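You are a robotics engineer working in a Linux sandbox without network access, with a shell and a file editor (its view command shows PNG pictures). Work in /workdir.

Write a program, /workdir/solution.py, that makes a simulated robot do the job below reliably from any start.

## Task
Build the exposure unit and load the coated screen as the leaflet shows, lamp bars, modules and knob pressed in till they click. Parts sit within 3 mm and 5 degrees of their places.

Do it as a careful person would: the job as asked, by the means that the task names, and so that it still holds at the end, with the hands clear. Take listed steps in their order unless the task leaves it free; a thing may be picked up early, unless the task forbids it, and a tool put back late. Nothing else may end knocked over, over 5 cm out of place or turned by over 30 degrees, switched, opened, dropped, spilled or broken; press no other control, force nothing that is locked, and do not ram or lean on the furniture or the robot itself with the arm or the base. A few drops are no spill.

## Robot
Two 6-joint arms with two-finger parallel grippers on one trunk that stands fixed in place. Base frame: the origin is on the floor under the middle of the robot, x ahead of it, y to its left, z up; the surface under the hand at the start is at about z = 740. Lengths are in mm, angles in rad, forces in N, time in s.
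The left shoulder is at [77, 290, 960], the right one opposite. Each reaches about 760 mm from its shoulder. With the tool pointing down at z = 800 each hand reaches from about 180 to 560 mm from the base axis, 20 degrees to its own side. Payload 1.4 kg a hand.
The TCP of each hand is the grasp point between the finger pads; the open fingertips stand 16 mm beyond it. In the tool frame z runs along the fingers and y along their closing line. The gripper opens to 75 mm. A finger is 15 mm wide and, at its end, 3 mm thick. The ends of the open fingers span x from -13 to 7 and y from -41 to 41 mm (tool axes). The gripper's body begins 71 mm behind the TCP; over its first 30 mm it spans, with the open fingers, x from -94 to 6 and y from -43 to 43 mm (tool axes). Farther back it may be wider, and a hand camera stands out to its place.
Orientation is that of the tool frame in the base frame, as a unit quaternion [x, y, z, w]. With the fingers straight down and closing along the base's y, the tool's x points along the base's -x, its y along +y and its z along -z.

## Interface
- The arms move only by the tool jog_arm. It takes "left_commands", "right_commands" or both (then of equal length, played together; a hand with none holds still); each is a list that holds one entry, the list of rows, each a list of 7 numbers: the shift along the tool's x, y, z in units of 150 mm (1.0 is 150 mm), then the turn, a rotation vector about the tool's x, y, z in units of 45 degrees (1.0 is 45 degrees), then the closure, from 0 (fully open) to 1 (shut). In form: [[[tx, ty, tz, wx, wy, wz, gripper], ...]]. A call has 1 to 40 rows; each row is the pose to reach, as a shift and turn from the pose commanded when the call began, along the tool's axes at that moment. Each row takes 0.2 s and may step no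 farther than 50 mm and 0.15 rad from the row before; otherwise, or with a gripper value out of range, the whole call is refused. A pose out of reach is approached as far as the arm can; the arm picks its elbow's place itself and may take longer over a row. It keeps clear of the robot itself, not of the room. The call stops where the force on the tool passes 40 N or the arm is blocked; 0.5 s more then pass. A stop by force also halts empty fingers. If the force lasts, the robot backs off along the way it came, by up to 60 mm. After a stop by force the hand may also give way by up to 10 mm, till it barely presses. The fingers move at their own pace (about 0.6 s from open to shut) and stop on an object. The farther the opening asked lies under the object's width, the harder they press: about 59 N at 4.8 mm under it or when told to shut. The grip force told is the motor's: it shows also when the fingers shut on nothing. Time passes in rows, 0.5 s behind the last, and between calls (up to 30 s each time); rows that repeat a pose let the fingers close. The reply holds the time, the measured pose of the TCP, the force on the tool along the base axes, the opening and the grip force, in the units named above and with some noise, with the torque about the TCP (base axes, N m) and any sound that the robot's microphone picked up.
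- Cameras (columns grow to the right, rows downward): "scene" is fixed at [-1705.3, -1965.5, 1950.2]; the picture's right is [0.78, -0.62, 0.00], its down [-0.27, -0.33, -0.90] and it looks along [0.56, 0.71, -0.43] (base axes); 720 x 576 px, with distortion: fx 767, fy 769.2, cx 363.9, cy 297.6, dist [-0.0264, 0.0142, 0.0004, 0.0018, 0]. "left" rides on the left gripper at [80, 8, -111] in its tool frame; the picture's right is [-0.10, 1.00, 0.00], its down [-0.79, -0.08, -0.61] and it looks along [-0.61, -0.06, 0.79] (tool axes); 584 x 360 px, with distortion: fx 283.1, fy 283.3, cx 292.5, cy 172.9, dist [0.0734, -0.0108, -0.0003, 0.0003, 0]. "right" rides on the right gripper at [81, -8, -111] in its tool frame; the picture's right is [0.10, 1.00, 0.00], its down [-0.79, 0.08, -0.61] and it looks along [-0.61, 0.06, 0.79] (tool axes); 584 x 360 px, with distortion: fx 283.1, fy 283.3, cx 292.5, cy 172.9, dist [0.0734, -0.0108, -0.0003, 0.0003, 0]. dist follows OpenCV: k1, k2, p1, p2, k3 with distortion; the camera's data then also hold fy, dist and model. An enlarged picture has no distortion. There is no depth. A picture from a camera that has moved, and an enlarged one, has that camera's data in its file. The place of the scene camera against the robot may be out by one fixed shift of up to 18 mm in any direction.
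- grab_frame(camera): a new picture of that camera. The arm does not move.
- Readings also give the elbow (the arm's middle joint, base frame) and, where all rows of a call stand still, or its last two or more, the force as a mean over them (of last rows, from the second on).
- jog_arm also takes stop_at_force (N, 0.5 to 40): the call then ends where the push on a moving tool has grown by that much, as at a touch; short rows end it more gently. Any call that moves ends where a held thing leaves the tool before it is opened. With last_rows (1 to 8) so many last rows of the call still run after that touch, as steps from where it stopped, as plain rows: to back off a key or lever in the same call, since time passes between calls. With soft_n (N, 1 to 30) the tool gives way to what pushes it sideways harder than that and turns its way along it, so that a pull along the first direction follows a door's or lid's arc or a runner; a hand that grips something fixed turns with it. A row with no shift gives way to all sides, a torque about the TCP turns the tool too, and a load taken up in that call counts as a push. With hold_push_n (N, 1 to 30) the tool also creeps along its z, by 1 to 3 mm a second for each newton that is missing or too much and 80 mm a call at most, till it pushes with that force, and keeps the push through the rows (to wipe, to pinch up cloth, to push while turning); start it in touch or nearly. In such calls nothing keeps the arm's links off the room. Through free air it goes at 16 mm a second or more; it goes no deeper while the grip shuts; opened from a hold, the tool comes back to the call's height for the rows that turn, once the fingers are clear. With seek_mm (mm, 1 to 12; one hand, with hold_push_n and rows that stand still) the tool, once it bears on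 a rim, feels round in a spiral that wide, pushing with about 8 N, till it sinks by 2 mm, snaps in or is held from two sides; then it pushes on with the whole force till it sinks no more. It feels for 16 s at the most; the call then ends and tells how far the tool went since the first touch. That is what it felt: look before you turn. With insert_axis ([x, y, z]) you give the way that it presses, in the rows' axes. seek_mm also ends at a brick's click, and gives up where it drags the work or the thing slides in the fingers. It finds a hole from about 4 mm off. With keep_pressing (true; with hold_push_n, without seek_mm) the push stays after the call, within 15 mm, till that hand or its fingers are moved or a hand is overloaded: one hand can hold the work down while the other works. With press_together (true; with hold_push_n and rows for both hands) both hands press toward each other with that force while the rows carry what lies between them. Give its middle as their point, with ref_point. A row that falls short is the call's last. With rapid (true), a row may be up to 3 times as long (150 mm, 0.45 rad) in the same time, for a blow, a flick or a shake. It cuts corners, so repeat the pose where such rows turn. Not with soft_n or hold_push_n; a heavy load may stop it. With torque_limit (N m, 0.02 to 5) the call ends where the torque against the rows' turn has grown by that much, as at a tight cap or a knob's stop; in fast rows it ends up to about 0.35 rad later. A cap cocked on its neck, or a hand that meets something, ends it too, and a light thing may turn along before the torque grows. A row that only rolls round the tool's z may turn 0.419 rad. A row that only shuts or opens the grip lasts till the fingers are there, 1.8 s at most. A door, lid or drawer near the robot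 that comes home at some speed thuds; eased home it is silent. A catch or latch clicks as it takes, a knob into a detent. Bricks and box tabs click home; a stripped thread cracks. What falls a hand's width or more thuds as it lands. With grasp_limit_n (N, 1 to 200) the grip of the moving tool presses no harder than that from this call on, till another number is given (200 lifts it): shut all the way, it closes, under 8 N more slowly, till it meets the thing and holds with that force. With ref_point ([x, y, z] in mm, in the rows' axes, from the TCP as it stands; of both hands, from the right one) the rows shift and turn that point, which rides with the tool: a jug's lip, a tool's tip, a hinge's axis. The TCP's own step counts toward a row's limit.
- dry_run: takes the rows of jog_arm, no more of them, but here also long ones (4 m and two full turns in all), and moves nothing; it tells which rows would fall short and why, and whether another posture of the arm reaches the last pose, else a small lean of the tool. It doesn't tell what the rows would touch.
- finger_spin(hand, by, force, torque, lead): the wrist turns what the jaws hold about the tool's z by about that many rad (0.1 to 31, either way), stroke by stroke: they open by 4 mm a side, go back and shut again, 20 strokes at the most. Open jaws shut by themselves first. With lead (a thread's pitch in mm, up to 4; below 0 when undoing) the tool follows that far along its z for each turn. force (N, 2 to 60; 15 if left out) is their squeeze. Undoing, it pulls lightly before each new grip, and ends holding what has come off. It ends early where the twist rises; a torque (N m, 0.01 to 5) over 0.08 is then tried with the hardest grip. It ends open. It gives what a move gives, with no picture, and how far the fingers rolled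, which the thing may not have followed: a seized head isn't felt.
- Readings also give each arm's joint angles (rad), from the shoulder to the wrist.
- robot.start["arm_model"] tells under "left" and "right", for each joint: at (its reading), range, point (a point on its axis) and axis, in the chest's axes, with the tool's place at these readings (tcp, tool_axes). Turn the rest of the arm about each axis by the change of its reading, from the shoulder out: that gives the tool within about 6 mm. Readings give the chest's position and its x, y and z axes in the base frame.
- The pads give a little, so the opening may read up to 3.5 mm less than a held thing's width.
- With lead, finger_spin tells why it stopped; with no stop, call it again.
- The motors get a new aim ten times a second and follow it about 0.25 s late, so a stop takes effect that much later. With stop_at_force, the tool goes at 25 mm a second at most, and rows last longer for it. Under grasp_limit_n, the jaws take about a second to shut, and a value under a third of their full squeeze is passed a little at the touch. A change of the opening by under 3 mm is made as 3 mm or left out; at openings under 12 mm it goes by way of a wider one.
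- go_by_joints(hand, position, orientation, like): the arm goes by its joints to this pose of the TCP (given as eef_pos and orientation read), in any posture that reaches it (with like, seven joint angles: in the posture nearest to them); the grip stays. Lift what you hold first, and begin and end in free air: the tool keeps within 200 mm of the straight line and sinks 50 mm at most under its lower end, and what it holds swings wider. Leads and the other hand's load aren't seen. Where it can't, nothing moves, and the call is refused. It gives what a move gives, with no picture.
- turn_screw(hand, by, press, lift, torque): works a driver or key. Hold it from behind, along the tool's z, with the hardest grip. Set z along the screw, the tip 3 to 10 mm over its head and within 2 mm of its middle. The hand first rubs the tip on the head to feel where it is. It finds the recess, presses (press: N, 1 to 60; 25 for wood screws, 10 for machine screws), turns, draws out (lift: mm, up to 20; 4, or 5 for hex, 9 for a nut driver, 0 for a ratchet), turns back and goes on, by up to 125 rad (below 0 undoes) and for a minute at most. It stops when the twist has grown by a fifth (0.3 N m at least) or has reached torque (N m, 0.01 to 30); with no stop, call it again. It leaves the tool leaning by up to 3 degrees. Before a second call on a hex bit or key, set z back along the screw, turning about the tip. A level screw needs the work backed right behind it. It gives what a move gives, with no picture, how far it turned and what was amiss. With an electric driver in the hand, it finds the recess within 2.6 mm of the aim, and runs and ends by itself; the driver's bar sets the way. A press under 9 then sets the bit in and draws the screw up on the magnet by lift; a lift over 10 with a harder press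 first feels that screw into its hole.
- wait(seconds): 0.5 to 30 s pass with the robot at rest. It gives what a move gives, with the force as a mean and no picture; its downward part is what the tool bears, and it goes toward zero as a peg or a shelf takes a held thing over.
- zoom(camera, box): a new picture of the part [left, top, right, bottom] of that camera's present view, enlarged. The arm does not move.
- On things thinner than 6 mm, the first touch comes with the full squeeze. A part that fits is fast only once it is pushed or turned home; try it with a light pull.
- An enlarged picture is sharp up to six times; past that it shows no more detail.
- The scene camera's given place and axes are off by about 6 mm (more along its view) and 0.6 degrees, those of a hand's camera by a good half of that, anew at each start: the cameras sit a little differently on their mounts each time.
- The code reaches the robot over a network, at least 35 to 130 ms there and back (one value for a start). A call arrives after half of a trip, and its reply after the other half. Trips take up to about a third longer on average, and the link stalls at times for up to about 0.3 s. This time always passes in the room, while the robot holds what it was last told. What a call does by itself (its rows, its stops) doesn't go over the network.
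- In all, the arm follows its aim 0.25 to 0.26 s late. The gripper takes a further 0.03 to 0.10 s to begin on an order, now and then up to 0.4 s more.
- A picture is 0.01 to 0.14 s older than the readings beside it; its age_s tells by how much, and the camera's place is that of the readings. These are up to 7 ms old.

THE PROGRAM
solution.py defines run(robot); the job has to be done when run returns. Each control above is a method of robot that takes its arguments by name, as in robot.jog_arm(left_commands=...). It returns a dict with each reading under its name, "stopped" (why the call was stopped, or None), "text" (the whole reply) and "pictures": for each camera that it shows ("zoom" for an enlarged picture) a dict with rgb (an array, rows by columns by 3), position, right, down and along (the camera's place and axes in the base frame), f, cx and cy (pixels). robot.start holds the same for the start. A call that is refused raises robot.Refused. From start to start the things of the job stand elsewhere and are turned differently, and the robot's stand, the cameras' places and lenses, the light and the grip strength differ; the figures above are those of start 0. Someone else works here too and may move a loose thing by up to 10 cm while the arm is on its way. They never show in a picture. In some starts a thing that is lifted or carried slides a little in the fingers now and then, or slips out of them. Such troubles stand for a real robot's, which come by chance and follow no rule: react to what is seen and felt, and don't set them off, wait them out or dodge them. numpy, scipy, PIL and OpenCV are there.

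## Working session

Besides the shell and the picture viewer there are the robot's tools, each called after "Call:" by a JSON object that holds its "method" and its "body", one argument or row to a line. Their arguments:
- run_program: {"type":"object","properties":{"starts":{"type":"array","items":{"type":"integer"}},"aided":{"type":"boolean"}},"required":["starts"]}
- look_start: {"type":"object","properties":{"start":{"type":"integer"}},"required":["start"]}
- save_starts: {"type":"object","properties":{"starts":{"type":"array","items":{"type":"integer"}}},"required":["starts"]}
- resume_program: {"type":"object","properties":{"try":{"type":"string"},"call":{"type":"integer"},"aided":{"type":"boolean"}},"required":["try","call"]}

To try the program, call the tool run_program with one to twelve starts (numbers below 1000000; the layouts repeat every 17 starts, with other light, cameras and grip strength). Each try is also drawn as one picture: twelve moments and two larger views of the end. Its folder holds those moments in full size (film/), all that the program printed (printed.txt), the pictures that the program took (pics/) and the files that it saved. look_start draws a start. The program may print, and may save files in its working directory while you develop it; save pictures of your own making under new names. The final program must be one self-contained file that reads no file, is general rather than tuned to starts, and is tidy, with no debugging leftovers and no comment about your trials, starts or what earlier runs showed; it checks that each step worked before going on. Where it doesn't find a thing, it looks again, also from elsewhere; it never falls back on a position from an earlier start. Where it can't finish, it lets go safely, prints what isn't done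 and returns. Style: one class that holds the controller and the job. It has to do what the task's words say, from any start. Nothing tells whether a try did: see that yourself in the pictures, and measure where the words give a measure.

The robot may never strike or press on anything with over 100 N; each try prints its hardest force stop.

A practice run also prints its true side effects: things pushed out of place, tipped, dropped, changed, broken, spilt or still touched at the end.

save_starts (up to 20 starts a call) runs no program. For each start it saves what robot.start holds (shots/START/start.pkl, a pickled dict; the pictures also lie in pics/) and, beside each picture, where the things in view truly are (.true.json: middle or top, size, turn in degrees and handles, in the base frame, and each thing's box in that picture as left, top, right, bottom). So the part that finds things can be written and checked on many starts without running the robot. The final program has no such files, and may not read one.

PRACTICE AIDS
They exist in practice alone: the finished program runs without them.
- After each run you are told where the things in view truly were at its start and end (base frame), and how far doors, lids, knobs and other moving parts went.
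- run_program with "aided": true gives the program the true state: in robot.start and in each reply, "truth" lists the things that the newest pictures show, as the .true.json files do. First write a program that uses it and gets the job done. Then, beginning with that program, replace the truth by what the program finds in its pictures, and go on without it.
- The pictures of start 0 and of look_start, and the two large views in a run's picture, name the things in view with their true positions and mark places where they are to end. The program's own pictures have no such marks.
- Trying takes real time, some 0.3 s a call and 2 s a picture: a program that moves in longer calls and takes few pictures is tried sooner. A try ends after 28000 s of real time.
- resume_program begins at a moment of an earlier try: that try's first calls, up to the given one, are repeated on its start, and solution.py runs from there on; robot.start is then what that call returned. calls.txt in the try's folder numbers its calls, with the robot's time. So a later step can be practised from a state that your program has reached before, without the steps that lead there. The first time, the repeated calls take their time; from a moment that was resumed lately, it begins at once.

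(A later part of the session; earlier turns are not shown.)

```bash
cd /workdir; cat src/f_move.py; cat src/e_find.py
```

```text
    # ------------------------------------------------------------ moving

    def obstacles(self, *skip):
        heights = self.surface(*skip)
        near = widened(heights, 2)
        wide = widened(near, 4)
        return Record(heights=heights, near=near, wide=wide, far=widened(wide, 10))

    @staticmethod
    def leeway(arm, q):
        """How far the joints are from their limits and the elbow from stretching, in rad."""
        return np.minimum(np.minimum(q - arm.links.range[:, 0], arm.links.range[:, 1] - q).min(-1), q[..., 2] + .95)

    @staticmethod
    def within_reach(arm, q):
        low, high = (arm.links.range + [.02, -.02]).T
        return np.clip(q, np.r_[low[:2], -1.15, low[3:]], high)

    @staticmethod
    def clearance(arm, T, heights):
        """Room in mm that the hand's bulk has over a surface and beside the robot, the parked arm and the wall."""
        bulk = apply(T, BULK)
        x, y = bulk[..., 0], bulk[..., 1] * SIDE[arm.name]
        beside = np.min([x - 172, np.hypot(x - 60, y - 300) - 90, arm.wall - y, np.hypot(x - 130, y + 400) - 200], axis=(0, -1))
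        forearm = arm.wall - 85 - apply(T, arm.links.wrist)[..., 1] * SIDE[arm.name]
        return np.min([headroom(heights, bulk) - 3, 3 * beside, 3 * forearm], axis=0)

    def play(self, arm, path, openings=None, trim=None, push=None):
        """Sends joint angles as rows, led by a trim and by what a steadily changing push needs.

        A call that is cut short is a setback."""
        path, trim = np.array(path), arm.trim if trim is None else trim
        pushes = np.linspace(arm.push, arm.push if push is None else push, len(path) + 1)[1:]
        poses = forward(arm.links, self.within_reach(arm, path + trim + strain(arm.links, path, pushes, arm.point)))
        openings = np.broadcast_to(arm.opening if openings is None else openings, len(poses))
        while len(poses):
            steps = inv(arm.command) @ poses[:40]
            turns = rotvec(steps[:, :3, :3])
            count = max(1, np.cumprod(norm(turns, axis=1) < 2).sum())
            rows = np.c_[steps[:, :3, 3] / 150, turns / (45 * DEG), np.clip(1 - openings[:40] / 75, 0, 1)][:count]
            reply = self.call('jog_arm', **{arm.name + '_commands': [rows.tolist()]})
            self.take_readings(reply)
            arm.command, arm.opening = poses[count - 1], openings[count - 1]
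            if reply['stopped'] or 'out of reach' in reply['text']:
                self.rebase(arm)
                arm.astray, reason = True, reply['stopped'] or 'out of reach'
                if not arm.opening or 'left the tool' not in reason:
                    raise Setback(f'the {arm.name} arm was stopped ({reason})')
            else:
                poses, openings = poses[count:], openings[count:]
        arm.aim, arm.trim, arm.push = self.within_reach(arm, path[-1]), trim, pushes[-1]

    @staticmethod
    def sweep(arm, start, end, stride=40):
        """Evenly spaced joint angles, eased in at the end, that keep within the limits of a row."""
        poses = forward(arm.links, np.linspace(start, end, 21))
        steps = inv(poses[:-1]) @ poses[1:]
        count = 20 * max(norm(steps[:, :3, 3], axis=1).max() / stride, norm(rotvec(steps[:, :3, :3]), axis=1).max() / .12)
        share = np.cumsum([.5, *[1] * int(count), .5])
        return start + (end - start) * (share / share[-1])[:, None]

    def slide(self, arm, T, stride=12, push=None):
        """Moves the fingers along a straight line."""
        start = tool_pose(arm, arm.aim)
        step = difference(T, start)
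        count = 1 + int(max(norm(step[:3]) / stride, norm(step[3:]) / .08))
        path = readings_for(arm, np.array([nudged(start, step * (k + 1) / count, (0, 0, 0)) for k in range(count)]))
        self.play(arm, path, push=push)

    def step(self, arm, move, stride=12, push=None):
        self.slide(arm, shift(move) @ tool_pose(arm, arm.aim), stride, push)

    def creep(self, arm, T, way):
        """Edges on along a way until the readings show the fingers level with T."""
        for _ in range(3):
            rest = way @ (T - tool_pose(arm, arm.q))[:3, 3]
            if rest < .8:
                return
            self.step(arm, min(rest, 5) * way, 2)

    def bear(self, arm, push):
        """Stays where the hand has got to and pushes there with this force."""
        rows = 2 + int(max(norm(push - arm.push) / 2, np.abs(arm.q - arm.aim).max() / .03))
        self.play(arm, np.linspace(arm.aim, arm.q, rows + 1)[1:], trim=np.zeros(6), push=push)

    def settle(self, arm, T):
        """Goes to T nearby so that friction holds each joint back as it will on the way down from there."""
        q = readings_for(arm, T)
        if self.leeway(arm, q) < -.1:
            raise Setback(f'the {arm.name} arm does not reach')
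        lead = LAG * np.where(readings_for(arm, shift(-10 * Z) @ T) - q < -LAG, -1, 1)
        self.play(arm, [*self.sweep(arm, arm.aim, q - 2.5 * lead, 12), *(q - k * lead for k in (2.5, 1, .4, 0))], trim=.6 * lead)

    def travel(self, arm, goal):
        """Goes to joint angles through free air; away from both ends it stays above anything that may stand loose.

        While the places of all parts are known, a load is carried low, so that it would not fall far."""
        obstacles, routes = self.obstacles(), []
        floor = TABLE + (18 if arm.held and not any(map(self.missing, PARTS)) else 62)

        def raised(q, height):
            lifted = q + np.array([0, -1, 0, 1, 0, 0]) * height / norm(forward(arm.links, q)[:2, 3] - arm.links.base[:2])
            return self.within_reach(arm, lifted)

        for first, last in sorted(np.ndindex(10, 10), key=sum):
            stops = [arm.aim, *(raised(q, 16 * k) for q, k in ((arm.aim, first), (goal, last)) if k), goal]
            poses = tool_pose(arm, np.vstack([np.linspace(a, b, 30) for a, b in zip(stops, stops[1:])]))
            points = np.hstack([fingers_at(poses, arm.width), fingers_at(poses, arm.opening)])
            if arm.held:
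                points = np.hstack([points, apply(poses @ arm.grasp, SHAPES[arm.held.kind].edges['point'][::3])])
            away = norm(poses[:, None, :2, 3] - poses[[0, -1], :2, 3], axis=2).min(1)
            room = np.min([self.clearance(arm, poses, obstacles.far), 3 * (points[..., 0].min(1) - 125),
                           *(np.where(away < ends, 99, headroom(heights, points))
                             for ends, heights in ((3, obstacles.near), (6, obstacles.wide), (12, obstacles.far))),
                           np.where(away < 35, 99, points[..., 2].min(1) - floor)], axis=0)
            routes.append(((np.minimum(away, 22) - room).max(), stops))
            if routes[-1][0] <= 0:
                break
        stops = min(routes, key=lambda route: route[0])[1]
        path = [*np.vstack([self.sweep(arm, a, b, 25 if arm.held else 40) for a, b in zip(stops, stops[1:])]), goal]
        self.play(arm, path, trim=np.zeros(6))
        if arm.astray and not arm.held:
            arm.astray = False
            self.take_readings(self.call('go_by_joints', hand=arm.name, position=arm.command[:3, 3].tolist(), like=arm.angles,
                                         orientation=Rotation.from_matrix(arm.command[:3, :3]).as_quat().tolist()))

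    def approach(self, arm, T):
        self.travel(arm, readings_for(arm, shift(10 * Z) @ T))
        self.settle(arm, T)

    @staticmethod
    def polar(arm, bearing, reach, height, lean=0):
        """Joint angles for the fingers pointing down, at a bearing toward the arm's own side."""
        swing = rz(bearing * SIDE[arm.name])
        return joints(arm.links, pose(swing @ ry(-lean) @ DOWN, np.r_[arm.links.base[:2], height] + reach * swing @ X))

    def park(self, arm):
        goal = self.polar(arm, 35, 250, 960)
        if np.abs(goal - arm.aim).max() > .05:
            self.travel(arm, goal)

    def call_up(self, arm):
        """Gives an arm the bench to itself."""
        for other in self.arms.values():
            if other is not arm:
                self.park(other)

    def set_opening(self, arm, opening, rows=3):
        self.play(arm, [arm.aim] * (rows + 1), np.r_[np.linspace(arm.width, opening, rows + 1)[1:], opening])

    # ------------------------------------------------------------ first look round

    def lookouts(self, arm, point):
        """Safe postures from which the camera has a point in its free field."""
        q = self.chance.uniform([-1.2, -.4, -.8, -.55, -.45, -1.7], [1.2, 1, 1, .15, .45, 1.7], (40000, 6))
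        q[:, 3] -= q[:, 1] + q[:, 2]
        q = np.vstack([arm.aim, q[self.leeway(arm, q) > .08]])
        T = tool_pose(arm, q)
        camera = T @ arm.eye
        seen = apply(inv(camera), point)
        ray, slope = unit(camera[:, :3, 3] - point), seen[:, :2] / np.maximum(seen[:, 2:], 1)
        good = np.flatnonzero((T[:, 2, 3] > 850) & (T[:, 2, 3] < 1000) & (ray[:, 2] > .5) & (np.abs(slope[:, 0]) < .7)
                              & (np.abs(slope[:, 1] + .28) < .16))
        heights = self.obstacles().far
        good = good[np.minimum(self.clearance(arm, T[good], heights), headroom(heights, fingers_at(T[good], 75))) > 35]
        return Record(q=q[good], camera=camera[good], ray=ray[good], slope=slope[good], distance=norm(seen[good], axis=1))

    def sweep_bench(self, arm):
        """Wide pictures of the arm's half of the bench, then of the case from postures that differ widely."""
        pictures, case = [], None
        arm.opening = 0
        for bearing, reach in ((20, 235), (-10, 235), (-42, 250), (-35, 390), (-8, 390), (18, 390)):
            bearing, lean = (bearing, reach / 30 - 8) + self.chance.uniform(-3, 3, 2) * self.setbacks
            goal = self.polar(arm, bearing, reach, 1000 - reach / 6, lean)
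            self.play(arm, [*self.sweep(arm, arm.aim, goal), goal])
            pictures.append(self.snap(arm))
        for picture in pictures[::-1] * 2:
            if not getattr(picture, 'sighting', None):
                found = self.sight_case(picture, case)
                case = case if found is None else found
        return pictures

    def calibrate(self, arm):
        point = apply(self.case.T, SHAPES['case'].centre)
        posts = self.lookouts(arm, point)
        worth = (np.abs(posts.slope[:, 0]) < .3) * (posts.distance > 240) * posts.ray[:, 2] / posts.distance
        chosen = [worth.argmax()]
        for _ in range(6):
            apart = norm((posts.q[:, None] - posts.q[chosen]) * [1.5, 1, 1, 1, 1.3, .6], axis=2).min(1)
            chosen.append((apart * worth).argmax())
        pictures, arm.opening = [], 75
        for q in sorted(posts.q[chosen], key=lambda q: q[5]):
            self.travel(arm, q)
            pictures.append(self.snap(arm, point, 140))
            self.sight_case(pictures[-1], self.case.T)
        self.solve_eye(arm, pictures)
        return pictures

    def survey(self):
        for arm in self.arms.values():
            self.play(arm, self.sweep(arm, arm.aim, self.polar(arm, 35, 250, 960)))
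        wide, close = [], []
        for arm in self.arms.values():
            wide += self.sweep_bench(arm)
            self.play(arm, self.sweep(arm, arm.aim, self.polar(arm, 35, 250, 960)))
        if not any(picture.sighting for picture in wide):
            raise Setback('the case is not in view')
        self.solve_arms(wide)
        self.find_fixtures(wide)
        for arm in self.arms.values():
            self.call_up(arm)
            close += self.calibrate(arm)
        self.solve_arms(wide + close)
        self.find_fixtures(wide)
        return wide

    # ------------------------------------------------------------ finding things

    def place_of(self, thing):
        """A thing's pose, whether it lies loose, sits in the case or rides in a hand."""
        for arm in self.arms.values():
            if arm.held is thing:
                return tool_pose(arm, arm.q) @ arm.grasp
        return thing.T if thing.seat is None else self.case.T @ thing.seat

    def views(self, pictures, kind, T, skip=None, frame=np.eye(4)):
        """The pictures as views for fitting a model at T, each with the known things that may hide it."""
        model, views = SHAPES[kind], []
        others = [(SHAPES[thing.kind], self.place_of(thing)) for thing in [self.case, *self.things] if thing is not skip]
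        for picture in pictures:
            eye, hiders = picture.T[:3, 3], []
            ray = apply(T, model.centre) - eye
            for other, where in others:
                middle = apply(where, other.centre) - eye
                aside = norm(middle - ray * np.clip(middle @ ray / (ray @ ray), 0, 1))
                if aside < (norm(model.size) + norm(other.size)) / 2:
                    hiders.append((other, inv(where) @ picture.T))
            views.append((picture, hiders, inv(picture.T) @ frame))
        return views

    def find_fixtures(self, pictures):
        """The two mats and the leaflet, which the hands and the case have to keep clear of."""
        views, y = [(picture, [], inv(picture.T)) for picture in pictures], self.case.T[1, 3]

        def best_of(kind, blurs, guesses):
            fits = [fit(views, SHAPES[kind], T, stiffness(40, 40, .1, .05, .05, 10), blurs) for T in guesses]
            fits.sort(key=lambda found: -found.merit)
            return [Record(kind=kind, T=found.T, seat=None) for found in fits[:1] if found.score > .4]

        mats, turns = [], pose(rz(np.arange(-15, 16, 3)), -6 * Z)
        for hand in HANDS:
            region = np.array([[360, -115], [590, 115]]) + [0, y + 290 * SIDE[hand]]
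            mats += best_of('mat', (8, 4, 2), [T for picture in pictures if picture.arm.name == hand for _, T in
                                               scan(picture, picture.mask, SHAPES['mat'], turns, region, 5)[:1]])
        if not mats:
            raise Setback('the work mats are not in view')
        self.fixtures = list(mats)
        behind = lattice(range(175, 276, 25), range(-180, 181, 30), [0]) + [*self.bench().mean(0), TABLE]
        self.fixtures += best_of('leaflet', (18, 12, 8, 4, 2), shift(behind))
        self.fixtures += [Record(kind='pegs', T=mat.T, seat=None) for mat in mats if mat.T[1, 3] > y]
        self.arms['left'].wall = self.bench()[1, 1] + 210
        for arm in self.arms.values():
            pixels = 1 + np.vstack([picture.image[silhouette(picture, SHAPES['mat'], mat.T) > picture.mask]
                                    for picture in pictures if picture.arm is arm for mat in mats])
            arm.mat_colour = np.median(pixels / pixels[:, 1:2], axis=0) * np.median(pixels[:, 1])

    def surface(self, *skip):
        """The height map of all that is not in a hand or to be skipped."""
        skip = [*skip, *(arm.held for arm in self.arms.values())]
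        return height_map([(SHAPES[thing.kind], self.place_of(thing)) for thing in [self.case, *self.fixtures, *self.things]
                           if not any(thing is other for other in skip)])

    def judge(self, pictures, kind, T, ground, blurs=(6, 4, 2.5, 1.5, .8, .4), lean=8):
        """Fits a loose part from a guess; the merit drops unless it has the part's colours and rests on the ground."""
        model = SHAPES[kind]
        found = fit(self.views(pictures, kind, T), model, T, stiffness(10, 10, 3, lean, lean, 15), blurs, slack=1.2)
        placed = apply(found.T, model.edges['point'])
        if not found.matches or headroom(ground.low, placed) < -7 or headroom(ground.high, placed) > 7:
            found.score, found.merit = 0, -1e3
            return found
        pixels = np.vstack([picture.image[cv2.erode(silhouette(picture, model, found.T), None) > picture.mask][::5]
                            / picture.arm.mat_colour for picture in (match.picture for match in found.matches)])
        colour = coloured(pixels, PARTS[kind].colours).sum() / (len(pixels) + 1)
        doubt = max(0, .6 - colour) + .015 * (1 - found.T[2, 2]) + .2 * (kind in ('bar', 'switch') and found.T[2, 2] < -.7)
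        if kind == 'post':
            # A dark wall of the case passes for a post that is mostly hidden behind it.
            shares = [match.share for match in found.matches]
            doubt += max(0, .8 - np.average(shares, weights=shares))
        found.score, found.merit = found.score * (1 - doubt), found.merit - .5 * doubt * found.sought
        return found

    def ground(self):
        """What a loose part may rest on; what seems to lie on the leaflet is printed there."""
        heights = self.surface(*(fixture for fixture in self.fixtures if fixture.kind == 'pegs'))
        leaflet = height_map([(SHAPES['leaflet'], fixture.T) for fixture in self.fixtures if fixture.kind == 'leaflet']) > TABLE
        heights[leaflet] += 300
        return Record(heights=heights, low=-widened(-heights, 4), high=widened(heights * ~leaflet, 4))

    def masked(self, picture, things):
        return picture.mask + sum(silhouette(picture, SHAPES[thing.kind], self.place_of(thing)) for thing in things)

    def search(self, pictures, kind, region):
        """Fits of a kind of part anywhere in a region, the likeliest first and none on top of another."""
        model, part, ground = SHAPES[kind], PARTS[kind], self.ground()
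        cell, points = 3.5 if model.size[1] > 80 else 2, model.edges['point']
        guesses = []
        for picture in pictures:
            mask = self.masked(picture, self.things)
            for score, T in scan(picture, mask, model, rests(kind, cell), region, cell, part.colours)[:3 + 3 * part.count]:
                ray = picture.T[:3, 3] - apply(T, model.centre)
                raised = shift(np.arange(-6, 100, 3)[:, None] * ray / ray[2]) @ T
                guesses += [(score - .1 * (apply(T, points)[:, 2].min() > TABLE + MAT + 6), T)
                            for T in raised[headroom(ground.heights, apply(raised, points)) > -4][:1]]
        guesses.sort(key=lambda guess: -guess[0])
        fits = [self.judge(pictures, kind, T, ground, lean=lean)
                for _, T in guesses[:(8 + len(pictures) // 2) * (1 + part.count)] for lean in (.5, 8)]
        kept = []
        for found in sorted(fits, key=lambda found: -found.merit):
            if found.score > .4 and all(norm(difference(found.T, other.T, model.centre)[:3]) > 22 for other in kept):
                kept.append(found)
        return kept

    def rummage(self, pictures, kind, point):
        """Fits a part that may lean in any way near a point, from random guesses that are bred and sifted."""
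        model, ground, fits = SHAPES[kind], self.ground(), []
        known = [thing for thing in self.things + self.fixtures if thing.kind != 'mat']
        pictures = [Record(**{**vars(picture), 'mask': cv2.dilate(self.masked(picture, known), np.ones((9, 9)))})
                    for picture in pictures]
        turns = Rotation.random(200, self.chance).as_matrix()
        guesses = pose(turns, self.chance.normal(point, 35, (200, 3)) - turns @ model.centre)
        for scatter in np.outer(np.linspace(1, 0, 6), np.repeat([norm(model.size) / 10, .4], 3)):
            fits += [self.judge(pictures, kind, shift(-headroom(ground.heights, apply(T, model.edges['point'])) * Z) @ T,
                                ground, (12, 9, 6, 4, 2, 1)) for T in guesses]
            fits = sorted(fits, key=lambda found: -found.merit)[:5]
            guesses = [nudged(found.T, self.chance.normal(0, scatter), model.centre) for found in fits * 10]
        return fits[0]

    def identify(self, pictures, kind, T):
        """The best fit near a guess, among all the ways that the part may lie there."""
        model, ground = SHAPES[kind], self.ground()
        region = apply(T, model.centre)[:2] + np.array([[-25], [25]])
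        fits = [self.judge(pictures, kind, T, ground), *(found for found in self.search(pictures, kind, region)
                                                         if norm(difference(found.T, T, model.centre)[:2]) < 30)]
        T = max(fits, key=lambda found: found.merit).T
        if norm(model.size) < 75:
            middle = apply(T, model.centre)
            fits += [self.judge(pictures, kind, shift(middle - apply(rest, model.centre)) @ rest, ground)
                     for rest in rests(kind, 9)[::3]]
        for _ in range(2):
            T = max(fits, key=lambda found: found.merit).T
            guesses = [T @ over for over in turnovers(kind)]
            guesses += [nudged(T, step, model.centre)
                        for step in self.chance.normal(0, [2] * 3 + [6 / norm(model.size)] * 3, (5, 6))]
            fits += [self.judge(pictures, kind, guess, ground, (2, 1.4, 1, .7, .5, .4)) for guess in guesses]
        return self.laid_flat(pictures, kind, max(fits, key=lambda found: found.merit), ground)

    def laid_flat(self, pictures, kind, found, ground):
        """Takes the small tilt out of a fit that has level ground under it."""
        model, axis = SHAPES[kind], found.T[:3, np.abs(found.T[2, :3]).argmax()]
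        if not PARTS[kind].period and abs(found.T[2, 2]) < .5:
            axis = unit(Z - found.T[2, 2] * found.T[:3, 2])
        middle, tilt = apply(found.T, model.centre), np.cross(axis * np.sign(axis[2]), Z)
        level = ground.heights[map_index(apply(found.T, model.edges['point']))].max()
        if found.matches and norm(tilt) < .3 and ground.low[map_index(middle)] > level - 1:
            T = about(middle, rotation(tilt)) @ found.T
            T[2, 3] += level - apply(T, model.corners)[:, 2].min()
            flat = fit(self.views(pictures, kind, T), model, T, stiffness(5, 5, .7, .1, .1, 10), slack=1)
            if flat.merit > .8 * found.merit:
                found.T = flat.T
        found.T = shift(np.clip(-headroom(ground.low, apply(found.T, model.edges['point'])), 0, 4) * Z) @ found.T
        return found
```

```bash
cd /workdir; cat src/g_plan.py; cat runs/061_start529/log.txt; ls runs/060_start529; tail -5 runs/060_start529/calls.txt; cat runs/060_start529/printed.txt; cat st.py
```

```text
    # ------------------------------------------------------------ taking stock

    def nearest_arm(self, point):
        return min(self.arms.values(), key=lambda arm: norm(point - arm.links.base))

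    def look_round(self, point, radius, count):
        """Pictures that show as much as can be of a circle round a point, from directions that differ."""
        arm = self.nearest_arm(point)
        self.call_up(arm)
        posts, pictures, arm.opening = self.lookouts(arm, point), [], 75
        field = self.register(Record(**vars(arm.lens), arm=arm, q=arm.q, width=75, image=np.zeros(arm.lens.size[::-1])))
        circle = apply(inv(posts.camera), point + radius * rz(np.arange(0, 360, 15)) @ X)
        cost = (np.abs(posts.distance - 3.2 * radius) / 150 - radius / 20 * np.minimum(posts.ray[:, 2], .85)
                + radius / 8 * blocked(field.mask, project(field, circle)).mean(1))
        for _ in range(count if len(cost) else 0):
            best = np.argmin(cost + 1.5 * np.abs(posts.q - arm.aim).max(1))
            cost = cost + 8 * np.maximum(0, .6 - norm(posts.ray - posts.ray[best], axis=1))
            self.travel(arm, posts.q[best])
            pictures.append(self.snap(arm, point, radius))
        return pictures

    def inspect(self, kind, T):
        """Measures a part from close by."""
        model = SHAPES[kind]
        return self.identify(self.look_round(apply(T, model.centre), norm(model.size) / 2 + 20, 3), kind, T)

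    def missing(self, kind):
        return PARTS[kind].count - sum(thing.kind == kind for thing in self.things)

    def follow_up(self, kind, candidates):
        """Inspects what looks like a missing part, and takes into stock what is one."""
        doubtful = []

        def enter(found):
            centre = apply(found.T, SHAPES[kind].centre)
            if self.missing(kind) and all(norm(centre - apply(self.place_of(thing), SHAPES[thing.kind].centre)) > 12
                                          for thing in self.things):
                self.things.append(Record(kind=kind, T=found.T, seat=None, unsure=False))

        for candidate in sorted(candidates, key=lambda found: -found.score)[:self.missing(kind) + 4]:
            if not self.missing(kind) or len(doubtful) >= self.missing(kind) and candidate.score < .6:
                break
            found = self.inspect(kind, candidate.T)
            if found.score > .8:
                enter(found)
            elif found.score > .68:
                doubtful.append(found)
        for found in sorted(doubtful, key=lambda found: -found.score):
            enter(found)

    def bench(self):
        """Low and high corner of the area that the mats and the case span."""
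        mats = np.array([fixture.T[:2, 3] for fixture in self.fixtures if fixture.kind == 'mat'])
        middle = np.r_[mats[:, 0].mean(), mats[:, 1].mean() if len(mats) == 2 else self.case.T[1, 3]]
        return middle + np.array([[-175, -415], [175, 415]])

    def take_stock(self, kinds, pictures=()):
        """Finds the missing parts of these kinds: in the given pictures, then in new ones from nearer and nearer."""
        region = self.bench() + [[-70, -70], [110, 70]]
        for spacing in (None, 260, 170):
            if spacing and any(map(self.missing, kinds)):
                xs, ys = (np.linspace(low + 90, high - 90, 1 + round((high - low - 180) / spacing)) for low, high in region.T)
                points = lattice(xs, ys, [TABLE]) + self.chance.uniform(-10, 10, 3) * min(self.setbacks, 4) * [1, 1, 0]
                pictures = [picture for point in points for picture in self.look_round(point, spacing / 4 + 70, 1)]
            for kind in filter(self.missing, kinds):
                self.follow_up(kind, self.search(pictures, kind, region))

    def find_again(self, thing):
        """Looks for a part where it was last, then round there, then all over the bench."""
        T, model = self.place_of(thing), SHAPES[thing.kind]
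        self.things = [other for other in self.things if other is not thing]
        T = shift(-max(0, headroom(self.ground().heights, apply(T, model.edges['point']))) * Z) @ T
        found = self.inspect(thing.kind, T)
        if found.score > (.65 if norm(difference(found.T, T, model.centre)[:3]) < 10 else .72):
            self.things.append(Record(kind=thing.kind, T=found.T, seat=None, unsure=False))
            return
        point = np.r_[T[:2, 3], TABLE + 15]
        pictures = self.look_round(point, 130, 3)
        self.follow_up(thing.kind, self.search(pictures, thing.kind, point[:2] + np.array([[-150], [150]])))
        if self.missing(thing.kind):
            self.follow_up(thing.kind, [self.rummage(pictures, thing.kind, point) for _ in range(3)])
        self.take_stock([thing.kind])

    def find_case(self):
        """Measures the case anew; a new place has to show in two pictures."""
        point, places = apply(self.case.T, SHAPES['case'].centre), [self.case.T]
        for count, doubt in ((1, 8), (3, 48)):
            for picture in self.look_round(point, 100 + 30 * count, count):
                T = self.sight_case(picture, self.case.T, doubt)
                if T is not None and any(norm((T - other)[:2, 3]) < 9 for other in places):
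                    self.case.T = levelled(T, TABLE)
                    return
                places += [T] * (T is not None)
        raise Setback('the case is not in view')

    # ------------------------------------------------------------ planning

    def stances(self, kind, lie, spots, leans, obstacles):
        """Every way for a hand to hold a part that lies so, moved to each of the spots, with its cost."""
        model, ways, rows, spare = SHAPES[kind], grasps(kind), [], len(spots) > 1
        for R, margin, penalty in leans:
            T = lie @ ways.T @ about(PADS, R)
            askance = np.abs((lie @ ways.T)[:, 2, 1])
            # A finger that stands high on the part may miss it, the more so if the part leans and can drop.
            rise = np.abs(ways.T[:, 2, :3] @ (R[:, 1] - Y)) * ways.width / 2 + 5 * (.9 < lie[2, 2] < .995)
            flaw = ways.flaw + 2 * np.clip(apply(ways.T, PADS)[:, 2] + rise - model.size[2] - .5, 0, rise)
            chosen = np.flatnonzero((T[:, 2, 2] < -.45) & ((askance < askance.min() + .02) | (PARTS[kind].period > 0)
                                                           | (len(spots) == 1) & (askance < .5)))
            T = T[chosen]
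            if leans is TIPPED or leans is STEEP:
                T[:, 2, 3] -= apply(T @ inv(ways.T[chosen]), model.corners)[..., 2].min(1)
            if len(spots) > 1:
                above = np.hstack([fingers_at(T, ways.width[chosen]), apply(T, BULK)])[..., 2].min(1) > 0
                T, chosen = T[above], chosen[above]
            for number, arm in enumerate(self.arms.values()):
                for first in range(0, len(spots), 20):
                    poses = spots[first:first + 20, None] @ T
                    leeway = np.min([self.leeway(arm, readings_for(arm, shift(-up * way_in(poses)) @ poses))
                                     for up in (0, 45)], axis=0)
                    spot, way = np.nonzero(leeway > .04 + .04 * spare)
                    poses, leeway, way = poses[spot, way], leeway[spot, way], chosen[way]
                    fingers = np.hstack([fingers_at(poses, ways.width[way] + extra) for extra in (0, margin)])
                    room, bulk = headroom(obstacles.near, fingers), self.clearance(arm, poses, obstacles.far)
                    row = np.zeros(len(way), STANCE)
                    row['sight'] = sight = unit(apply(poses, arm.eye[:3, 3]) - apply(poses, PADS))[:, 2]
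                    row['arm'], row['spot'], row['family'] = number, first + spot, 2 * ways.family[way] + number
                    row['tool'], row['grasp'], row['width'], row['margin'] = poses, inv(ways.T[way]), ways.width[way], margin
                    row['cost'] = (penalty + flaw[way] + 5 * (1 + poses[:, 2, 2]) + 2 * (1 - sight) + 3 * askance[way] ** 2
                                   + 6 * np.maximum(0, .3 - leeway) + np.maximum(0, 1 - bulk / 20)
                                   + np.clip(1 - headroom(obstacles.wide, fingers), 0, 1.5) + .4 * np.maximum(0, 3 - room))
                    rows.append(row[(room > .3) & (bulk > 5 * spare)])
        return np.concatenate([np.zeros(0, STANCE), *rows])

    def free_spots(self, kind, lie, heights):
        """Moves that take a part lying at the origin to level, free places."""
        high, low, (near, far) = widened(heights, 14), -widened(-heights, 14), self.bench()
        period = PARTS[kind].period if lie[2, 2] > .9 else 360
        points = lattice(np.arange(near[0] + 15, far[0] - 100, 12), np.arange(near[1] + 20, far[1] - 20, 12), [0])
        points[:, 2] = heights[map_index(points)]
        points = points[(points[:, 2] < TABLE + MAT + 1) & (high - low < 1)[map_index(points)]]
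        spots = np.concatenate([np.zeros((0, 4, 4)), *pose(rz(np.arange(0, period or 1, 15)), points[:, None])])
        footprint = apply(spots @ lie, SHAPES[kind].edges['point'][::7])
        under = map_index(footprint)
        spots = spots[(high[under].max(1) - low[under].min(1) < 1) & (footprint[..., 0].min(1) > near[0] - 10)]
        return self.chance.permutation(spots)[:300 if period else 60]

    def plan(self, thing, seats, keep_free, detours):
        """The next pick and put on the cheapest way to one of the seats or, without seats, to a free place.

        With detours, a part that no one grasp serves at both ends is set down in between and taken anew."""
        kind, here, size = thing.kind, np.eye(4)[None], 2 * grasps(thing.kind).family.max() + 2
        obstacles, small = self.obstacles(thing), SHAPES[kind].size[1] < 45
        around = Record(near=obstacles.near, wide=obstacles.wide, far=self.obstacles().far)
        overturned = thing.T[2, 2] < .7
        leans = STRAIGHT + ASKEW * int(norm(SHAPES[kind].size) < 66 or kind == 'pad' and overturned) + NARROW * (self.setbacks > 4)
        picks = self.stances(kind, thing.T, here, leans, around)
        picks['cost'] += 2 * self.setbacks * self.chance.random(len(picks))
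        puts, ends = np.zeros(0, STANCE), []
        for seat in seats:
            puts = np.r_[puts, self.stances(kind, self.case.T @ seat, here, [(np.eye(3), 8, 0)], obstacles)]
            ends += [seat] * (len(puts) - len(ends))
        puts['cost'] = (2 * puts['cost'] + (10 if small else 35) * np.maximum(0, .68 - puts['sight'])
                        + 40 * np.maximum(0, .74 + puts['tool'][:, 2, 2]))
        if PARTS[kind].clicks:
            # It is pressed in only by a grip over its middle.
            puts['cost'][norm(apply(inv(puts['grasp']), PADS)[:, :2], axis=1) > 1] = np.inf
        if kind in ('pad', 'weight'):
            # Only from over a corner does the camera see sides of the pane that run both ways.
            puts['cost'] += 8 * np.maximum(0, np.abs(np.cos(2 * DEG * heading((inv(self.case.T) @ puts['tool'])[:, :3, 1]))) - .55)

        def totals(stances):
            return stances['cost'] + least(puts['cost'], puts['family'], size)[stances['family']]

        if detours:
            heights = np.maximum(obstacles.heights, height_map(keep_free))
            for R in [np.eye(3), rx(90)][:1 + (small and overturned)]:
                lie = resting(SHAPES[kind], R)
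                spots = self.free_spots(kind, lie, heights)
                level = self.stances(kind, lie, spots, STRAIGHT[:1], obstacles)
                onward = least(totals(level) if seats else level['cost'], level['spot'], len(spots))
                if kind == 'bar' and overturned:
                    level = np.concatenate([level, *(self.stances(kind, shift(1.5 * Z) @ resting(SHAPES[kind], rx(tip) @ R),
                                                                  spots, NARROW, obstacles) for tip in (-34, 34))])
                elif kind in ('fan', 'driver', 'knob', 'switch', 'pad') and overturned:
                    level = np.r_[level, self.stances(kind, lie, spots, TIPPED if small else STEEP, obstacles)]
                by_the_edge = np.maximum(0, self.bench()[0, 0] + 95 - spots[:, 0, 3]) / 35
                level['cost'] += (onward + by_the_edge)[level['spot']] + 3.5
                puts = np.r_[puts, level]
        if not np.isfinite(totals(picks)).any():
            return Record(thing=thing, cost=np.inf)
        pick = picks[totals(picks).argmin()]
        best = np.where(puts['family'] == pick['family'], puts['cost'], np.inf).argmin()
        pick['grasp'] = puts[best]['grasp']
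        return Record(thing=thing, cost=totals(picks).min(), arm=self.arms[HANDS[pick['arm']]], pick=pick, put=puts[best],
                      seat=ends[best] if best < len(ends) else None)

    def choose(self, things, seats, keep_free):
        """The plan for the handiest of some parts or, if none of them can be taken, for clearing away what crowds them."""
        plans = sorted((self.plan(thing, seats, keep_free, False) for thing in things), key=lambda plan: plan.cost)
        for plan in plans:
            if plan.cost > 7:
                plan = self.plan(plan.thing, seats, keep_free, True)
            if np.isfinite(plan.cost):
                return plan
        for thing in things:
            model = SHAPES[thing.kind]
            outline = apply(thing.T, model.edges['point'])[:, None, :2]
            room = [(model, shift(aside) @ thing.T) for aside in lattice(*[np.arange(-45, 46, 15)] * 2, [0])]
            gaps = [(norm(outline - apply(other.T, SHAPES[other.kind].edges['point'])[:, :2], axis=2).min(), other)
                    for other in self.things if other.seat is None and other is not thing]
            for gap, other in sorted(gaps, key=lambda entry: entry[0]):
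                if gap < 40 + 20 * self.setbacks:
                    plan = self.plan(other, (), [*keep_free, *room], True)
                    if np.isfinite(plan.cost):
                        return plan
        return None

64 inspect weight 0.80 [677.6 -328.8 759.6] y51.4 T16.5 true [687 -323 758] y-16 T16
70 inspect weight 0.00 [464.1 -299.5 760.3] y62.3 T0.0 true [687 -323 758] y-16 T16
72 -- state
72 end; cpu 18
calls.txt
film
film.png
pics
printed.txt
solution.py
1011 1652.2 s zoom
1012 1656.6 s jog_arm
1013 1656.7 s zoom
1014 1662.6 s jog_arm
1015 1663.7 s jog_arm
Trying again, as the left arm was stopped (stopped in row 7 (left hand): the arm was blocked; the commanded pose is now the measured one).
Trying again, as the weight is no longer where it was.
Trying again, as there is no way to take the weight.
Trying again, as there is no way to take the weight.
Trying again, as there is no way to take the weight.
Trying again, as there is no way to take the weight.
Trying again, as there is no way to take the weight.
Trying again, as there is no way to take the weight.
Trying again, as there is no way to take the weight.
Trying again, as there is no way to take the weight.
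Trying again, as there is no way to take the weight.
Giving up.
Not in place: 1 x weight
"""load a dev state offline: B=state(run,call)"""
import glob,pickle,sys,types,numpy as np
G=globals();exec(compile(''.join(open(f).read() for f in sorted(glob.glob('/workdir/src/*.py'))),'all','exec'),G)
np.set_printoptions(precision=2,suppress=True,linewidth=170)
_D={}
def data(run):
    if run not in _D:_D.clear();_D[run]=pickle.load(open(f'/workdir/runs/{run}/dev.pkl','rb'))
    return _D[run]
def up(B):
    vars(B).setdefault('loading',B.case.kind=='unit');B.case.kind='case';vars(B).setdefault('clicked',False)
def state(run,n):
    S=data(run)['states'];k=max([k for k in S if k<=n] or [min(S)]);B=ExposureUnitBuilder.__new__(ExposureUnitBuilder);vars(B).update(pickle.loads(S[k]));B.n=k;up(B);[vars(a).setdefault('wall',720) for a in B.arms.values()];return B
def pic(B,run,n):
    j,h,q,w,f,c=data(run)['pics'][n];arm=B.arms[h];arm.q,arm.width=q,w
    p=B.develop(arm,dict(rgb=cv2.imdecode(j,1)[...,::-1],f=f,cx=c[0]+.5,cy=c[1]+.5));p.n=n;return p
def tilt(T): return np.degrees(np.arccos(np.clip(T[2,2],-1,1)))
def pd(T,kind=None): return '%s y%.0f T%.0f'%((apply(T,SHAPES[kind].centre) if kind else T[:3,3]).round().astype(int),heading(T[:3,0]),tilt(T))
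def sd(x): T=x['tool'];return '%s@%s t%d ask%d m%d'%(HANDS[x['arm']][0],T[:3,3].round().astype(int),180-tilt(T),np.degrees(np.arcsin(abs(T[2,1]))),x['margin'])
def pl(P): return 'none' if not np.isfinite(P.cost) else '%s %.1f %s -> %s %s'%(P.thing.kind,P.cost,sd(P.pick),sd(P.put),'' if P.seat is not None else 'STAGE')
def top(B,name='m.png'):
    h=B.surface();im=cv2.applyColorMap(np.clip((h-738)*3,0,255).astype(np.uint8),cv2.COLORMAP_TURBO)[40:340,130:770][::-1,::-1];return im
```

```bash
cd /workdir; sed -n 1,80p src/b_shapes.py; grep -n "FITTING\|LOADING" src/[abc]*.py; cat runs/061_start529/solution.py | tail -12
```

```text
# ---------------------------------------------------------------- edge models

# Weights on log RGB whose sum is greater inside a material than beside it; zeros accept any contrast.
CONTRAST = {'plain': (0, 0, 0), 'steel': (0, 0, 0), 'dark': (-.33, -.33, -.33), 'light': (.33, .33, .33),
            'gold': (.6, .4, -1), 'purple': (.4, -1, .6), 'red': (1, -.6, -.4), 'blue': (-1, -.1, .8),
            'green': (-1, .7, .3)}
MATERIALS = list(CONTRAST)
WEIGHTS = np.array(list(CONTRAST.values()), np.float32)
CREASE, MARKING, FLANK = range(3)
EDGE = np.dtype([('point', float, 3), ('along', float, 3), ('face', float, 3), ('other', float, 3),
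                 ('radius', float), ('sort', int), ('weight', float), ('material', int)])


def edge_points(points, along, face, other, material, radius, sort, weight):
    edges = np.zeros(len(points), EDGE)
    for name, value in zip(EDGE.names, (points, along, face, other, radius, sort, weight, MATERIALS.index(material))):
        edges[name] = value
    return edges[edges['weight'] > 0]


def line(a, b, face, other, material, radius, sort, weight, step):
    count = int(norm(b - a) / step + .537)
    share = (np.arange(count) + .75) / (count + .5)
    return edge_points(a + share[:, None] * (b - a), unit(b - a), face, other, material, radius, sort, weight)


def circle(centre, size, face, material, radius, sort, weight):
    out = rz(np.linspace(0, 360, max(12, int(2.513 * size)), endpoint=False)) @ X
    return edge_points(centre + size * out, np.cross(face, out), face, out, material, radius, sort, weight)


def solid(corners, material, radius=0, step=2.5, weight=1):
    """A piece of a shape: its edges, and the convex bodies that hide what is behind them."""
    corners = np.array(corners, float)
    hull = ConvexHull(corners)
    planes, edges = hull.equations, {}
    for i, neighbours in enumerate(hull.neighbors):
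        for j in neighbours:
            if tuple(planes[i, :3].round(2)) < tuple(planes[j, :3].round(2)):
                a, b = sorted(set(hull.simplices[i]) & set(hull.simplices[j]))
                edges[a, b] = line(corners[a], corners[b], planes[i, :3], planes[j, :3], material, radius, CREASE,
                                   weight, step)
    body = Record(planes=np.unique(planes.round(5), axis=0), corners=corners, material=material)
    return np.concatenate([edges[key] for key in sorted(edges)]), [body]


def box(x, y, length, width, low, high, material, radius=0, step=2.5, weight=1):
    corners = [(x + s * length / 2, y + t * width / 2, z) for s in (-1, 1) for t in (-1, 1) for z in (low, high)]
    return solid(corners, material, radius, step, weight)


def cylinder(x, y, size, low, high, material, radius=0, weight=1):
    a, b = np.array([[x, y, low], [x, y, high]], float)
    out = rz(np.arange(0, 360, 22.5)) @ X
    edges = [circle(a, size, -Z, material, radius, CREASE, weight),
             circle(b, size, Z, material, radius, CREASE, weight),
             line(a, b, 0, 0, material, size, FLANK, weight, 2.5),
             line(b, a, 0, 0, material, size, FLANK, weight, 2.5)]
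    planes = np.r_[np.c_[out, -.98 * size - out @ a], [[0, 0, 1, -high], [0, 0, -1, low]]]
    body = Record(planes=planes, corners=np.r_[a + size * out, b + size * out], material=material)
    return np.concatenate(edges), [body]


def patch(centre, length, width, material, step=2.5, axes=(X, Y, Z), weight=1):
    """A flat rectangular marking."""
    u, v, up = axes
    sides = [(s * a, b) for s in (-1, 1) for a, b in ((u * length / 2, v * width / 2), (v * width / 2, u * length / 2))]
    return np.concatenate([line(centre + a - b, centre + a + b, up, unit(a), material, 0, MARKING, weight, step)
                           for a, b in sides]), []


def disc(centre, size, material, face=Z, weight=1):
    """A flat round marking."""
    return circle(centre, size, face, material, 0, MARKING, weight), []


def band(z, size, weight):
    """A line round a cylinder."""
    edges = circle(z * Z, size, Z, 'plain', 0, MARKING, weight)
    edges['face'], edges['other'] = edges['other'].copy(), Z
src/b_shapes.py:232:FITTING = [('bar', BAR_PLACES), *[(kind, [(*SOCKETS.get(kind, SHAFT)[:2], DECK)])
src/b_shapes.py:234:LOADING = [(kind, [(-40, 0, z)]) for kind, z in (('pane', PANE), ('screen', 70.8), ('pad', 72.3), ('weight', 93.6))]
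    R=DEV.R=Rec(robot);t=time.process_time();B=DEV.B=ExposureUnitBuilder.__new__(ExposureUnitBuilder)
    try:
        if 'RESUME' in globals():
            run_dir,n=RESUME;vars(B).update(pickle.loads(pickle.load(open(f'/workdir/runs/{run_dir}/dev.pkl','rb'))['states'][n]));B.robot=R;R.n=n;vars(B).setdefault('loading',B.case.kind=='unit');B.case.kind='case';vars(B).setdefault('clicked',False);[vars(a).setdefault('wall',720) for a in B.arms.values()]
        else:B.__init__(R)
        job(B)
    except Exception: traceback.print_exc(file=sys.stdout);traceback.print_exc(file=LOG)
    log('end; cpu %.0f'%(time.process_time()-t));pickle.dump(dict(shots=DEV.shots,pics=PICS,states=DEV.states),open('dev.pkl','wb'))
def run(robot): dev_run(robot,globals().get('JOB',lambda B:B.run()))
hook('set_opening',None,lambda s,r,arm,o,*a:o or log('shut w',arm.width,'want',getattr(DEV,'want',0),'at',tool_pose(arm,arm.q)[:3,3].round(1),'truth',truth(DEV.kind,tool_pose(arm,arm.q)[:3,3]) if hasattr(DEV,'kind') else ''))
hook('grip',lambda s,arm,t,st:(setattr(DEV,'want',round(float(st['width']),1)),setattr(DEV,'kind',t.kind)))
JOB=lambda B:(B.persist(B.take_stock,['weight'],B.persist(B.survey)),[B.park(a) for a in B.arms.values()],keep(B))
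```

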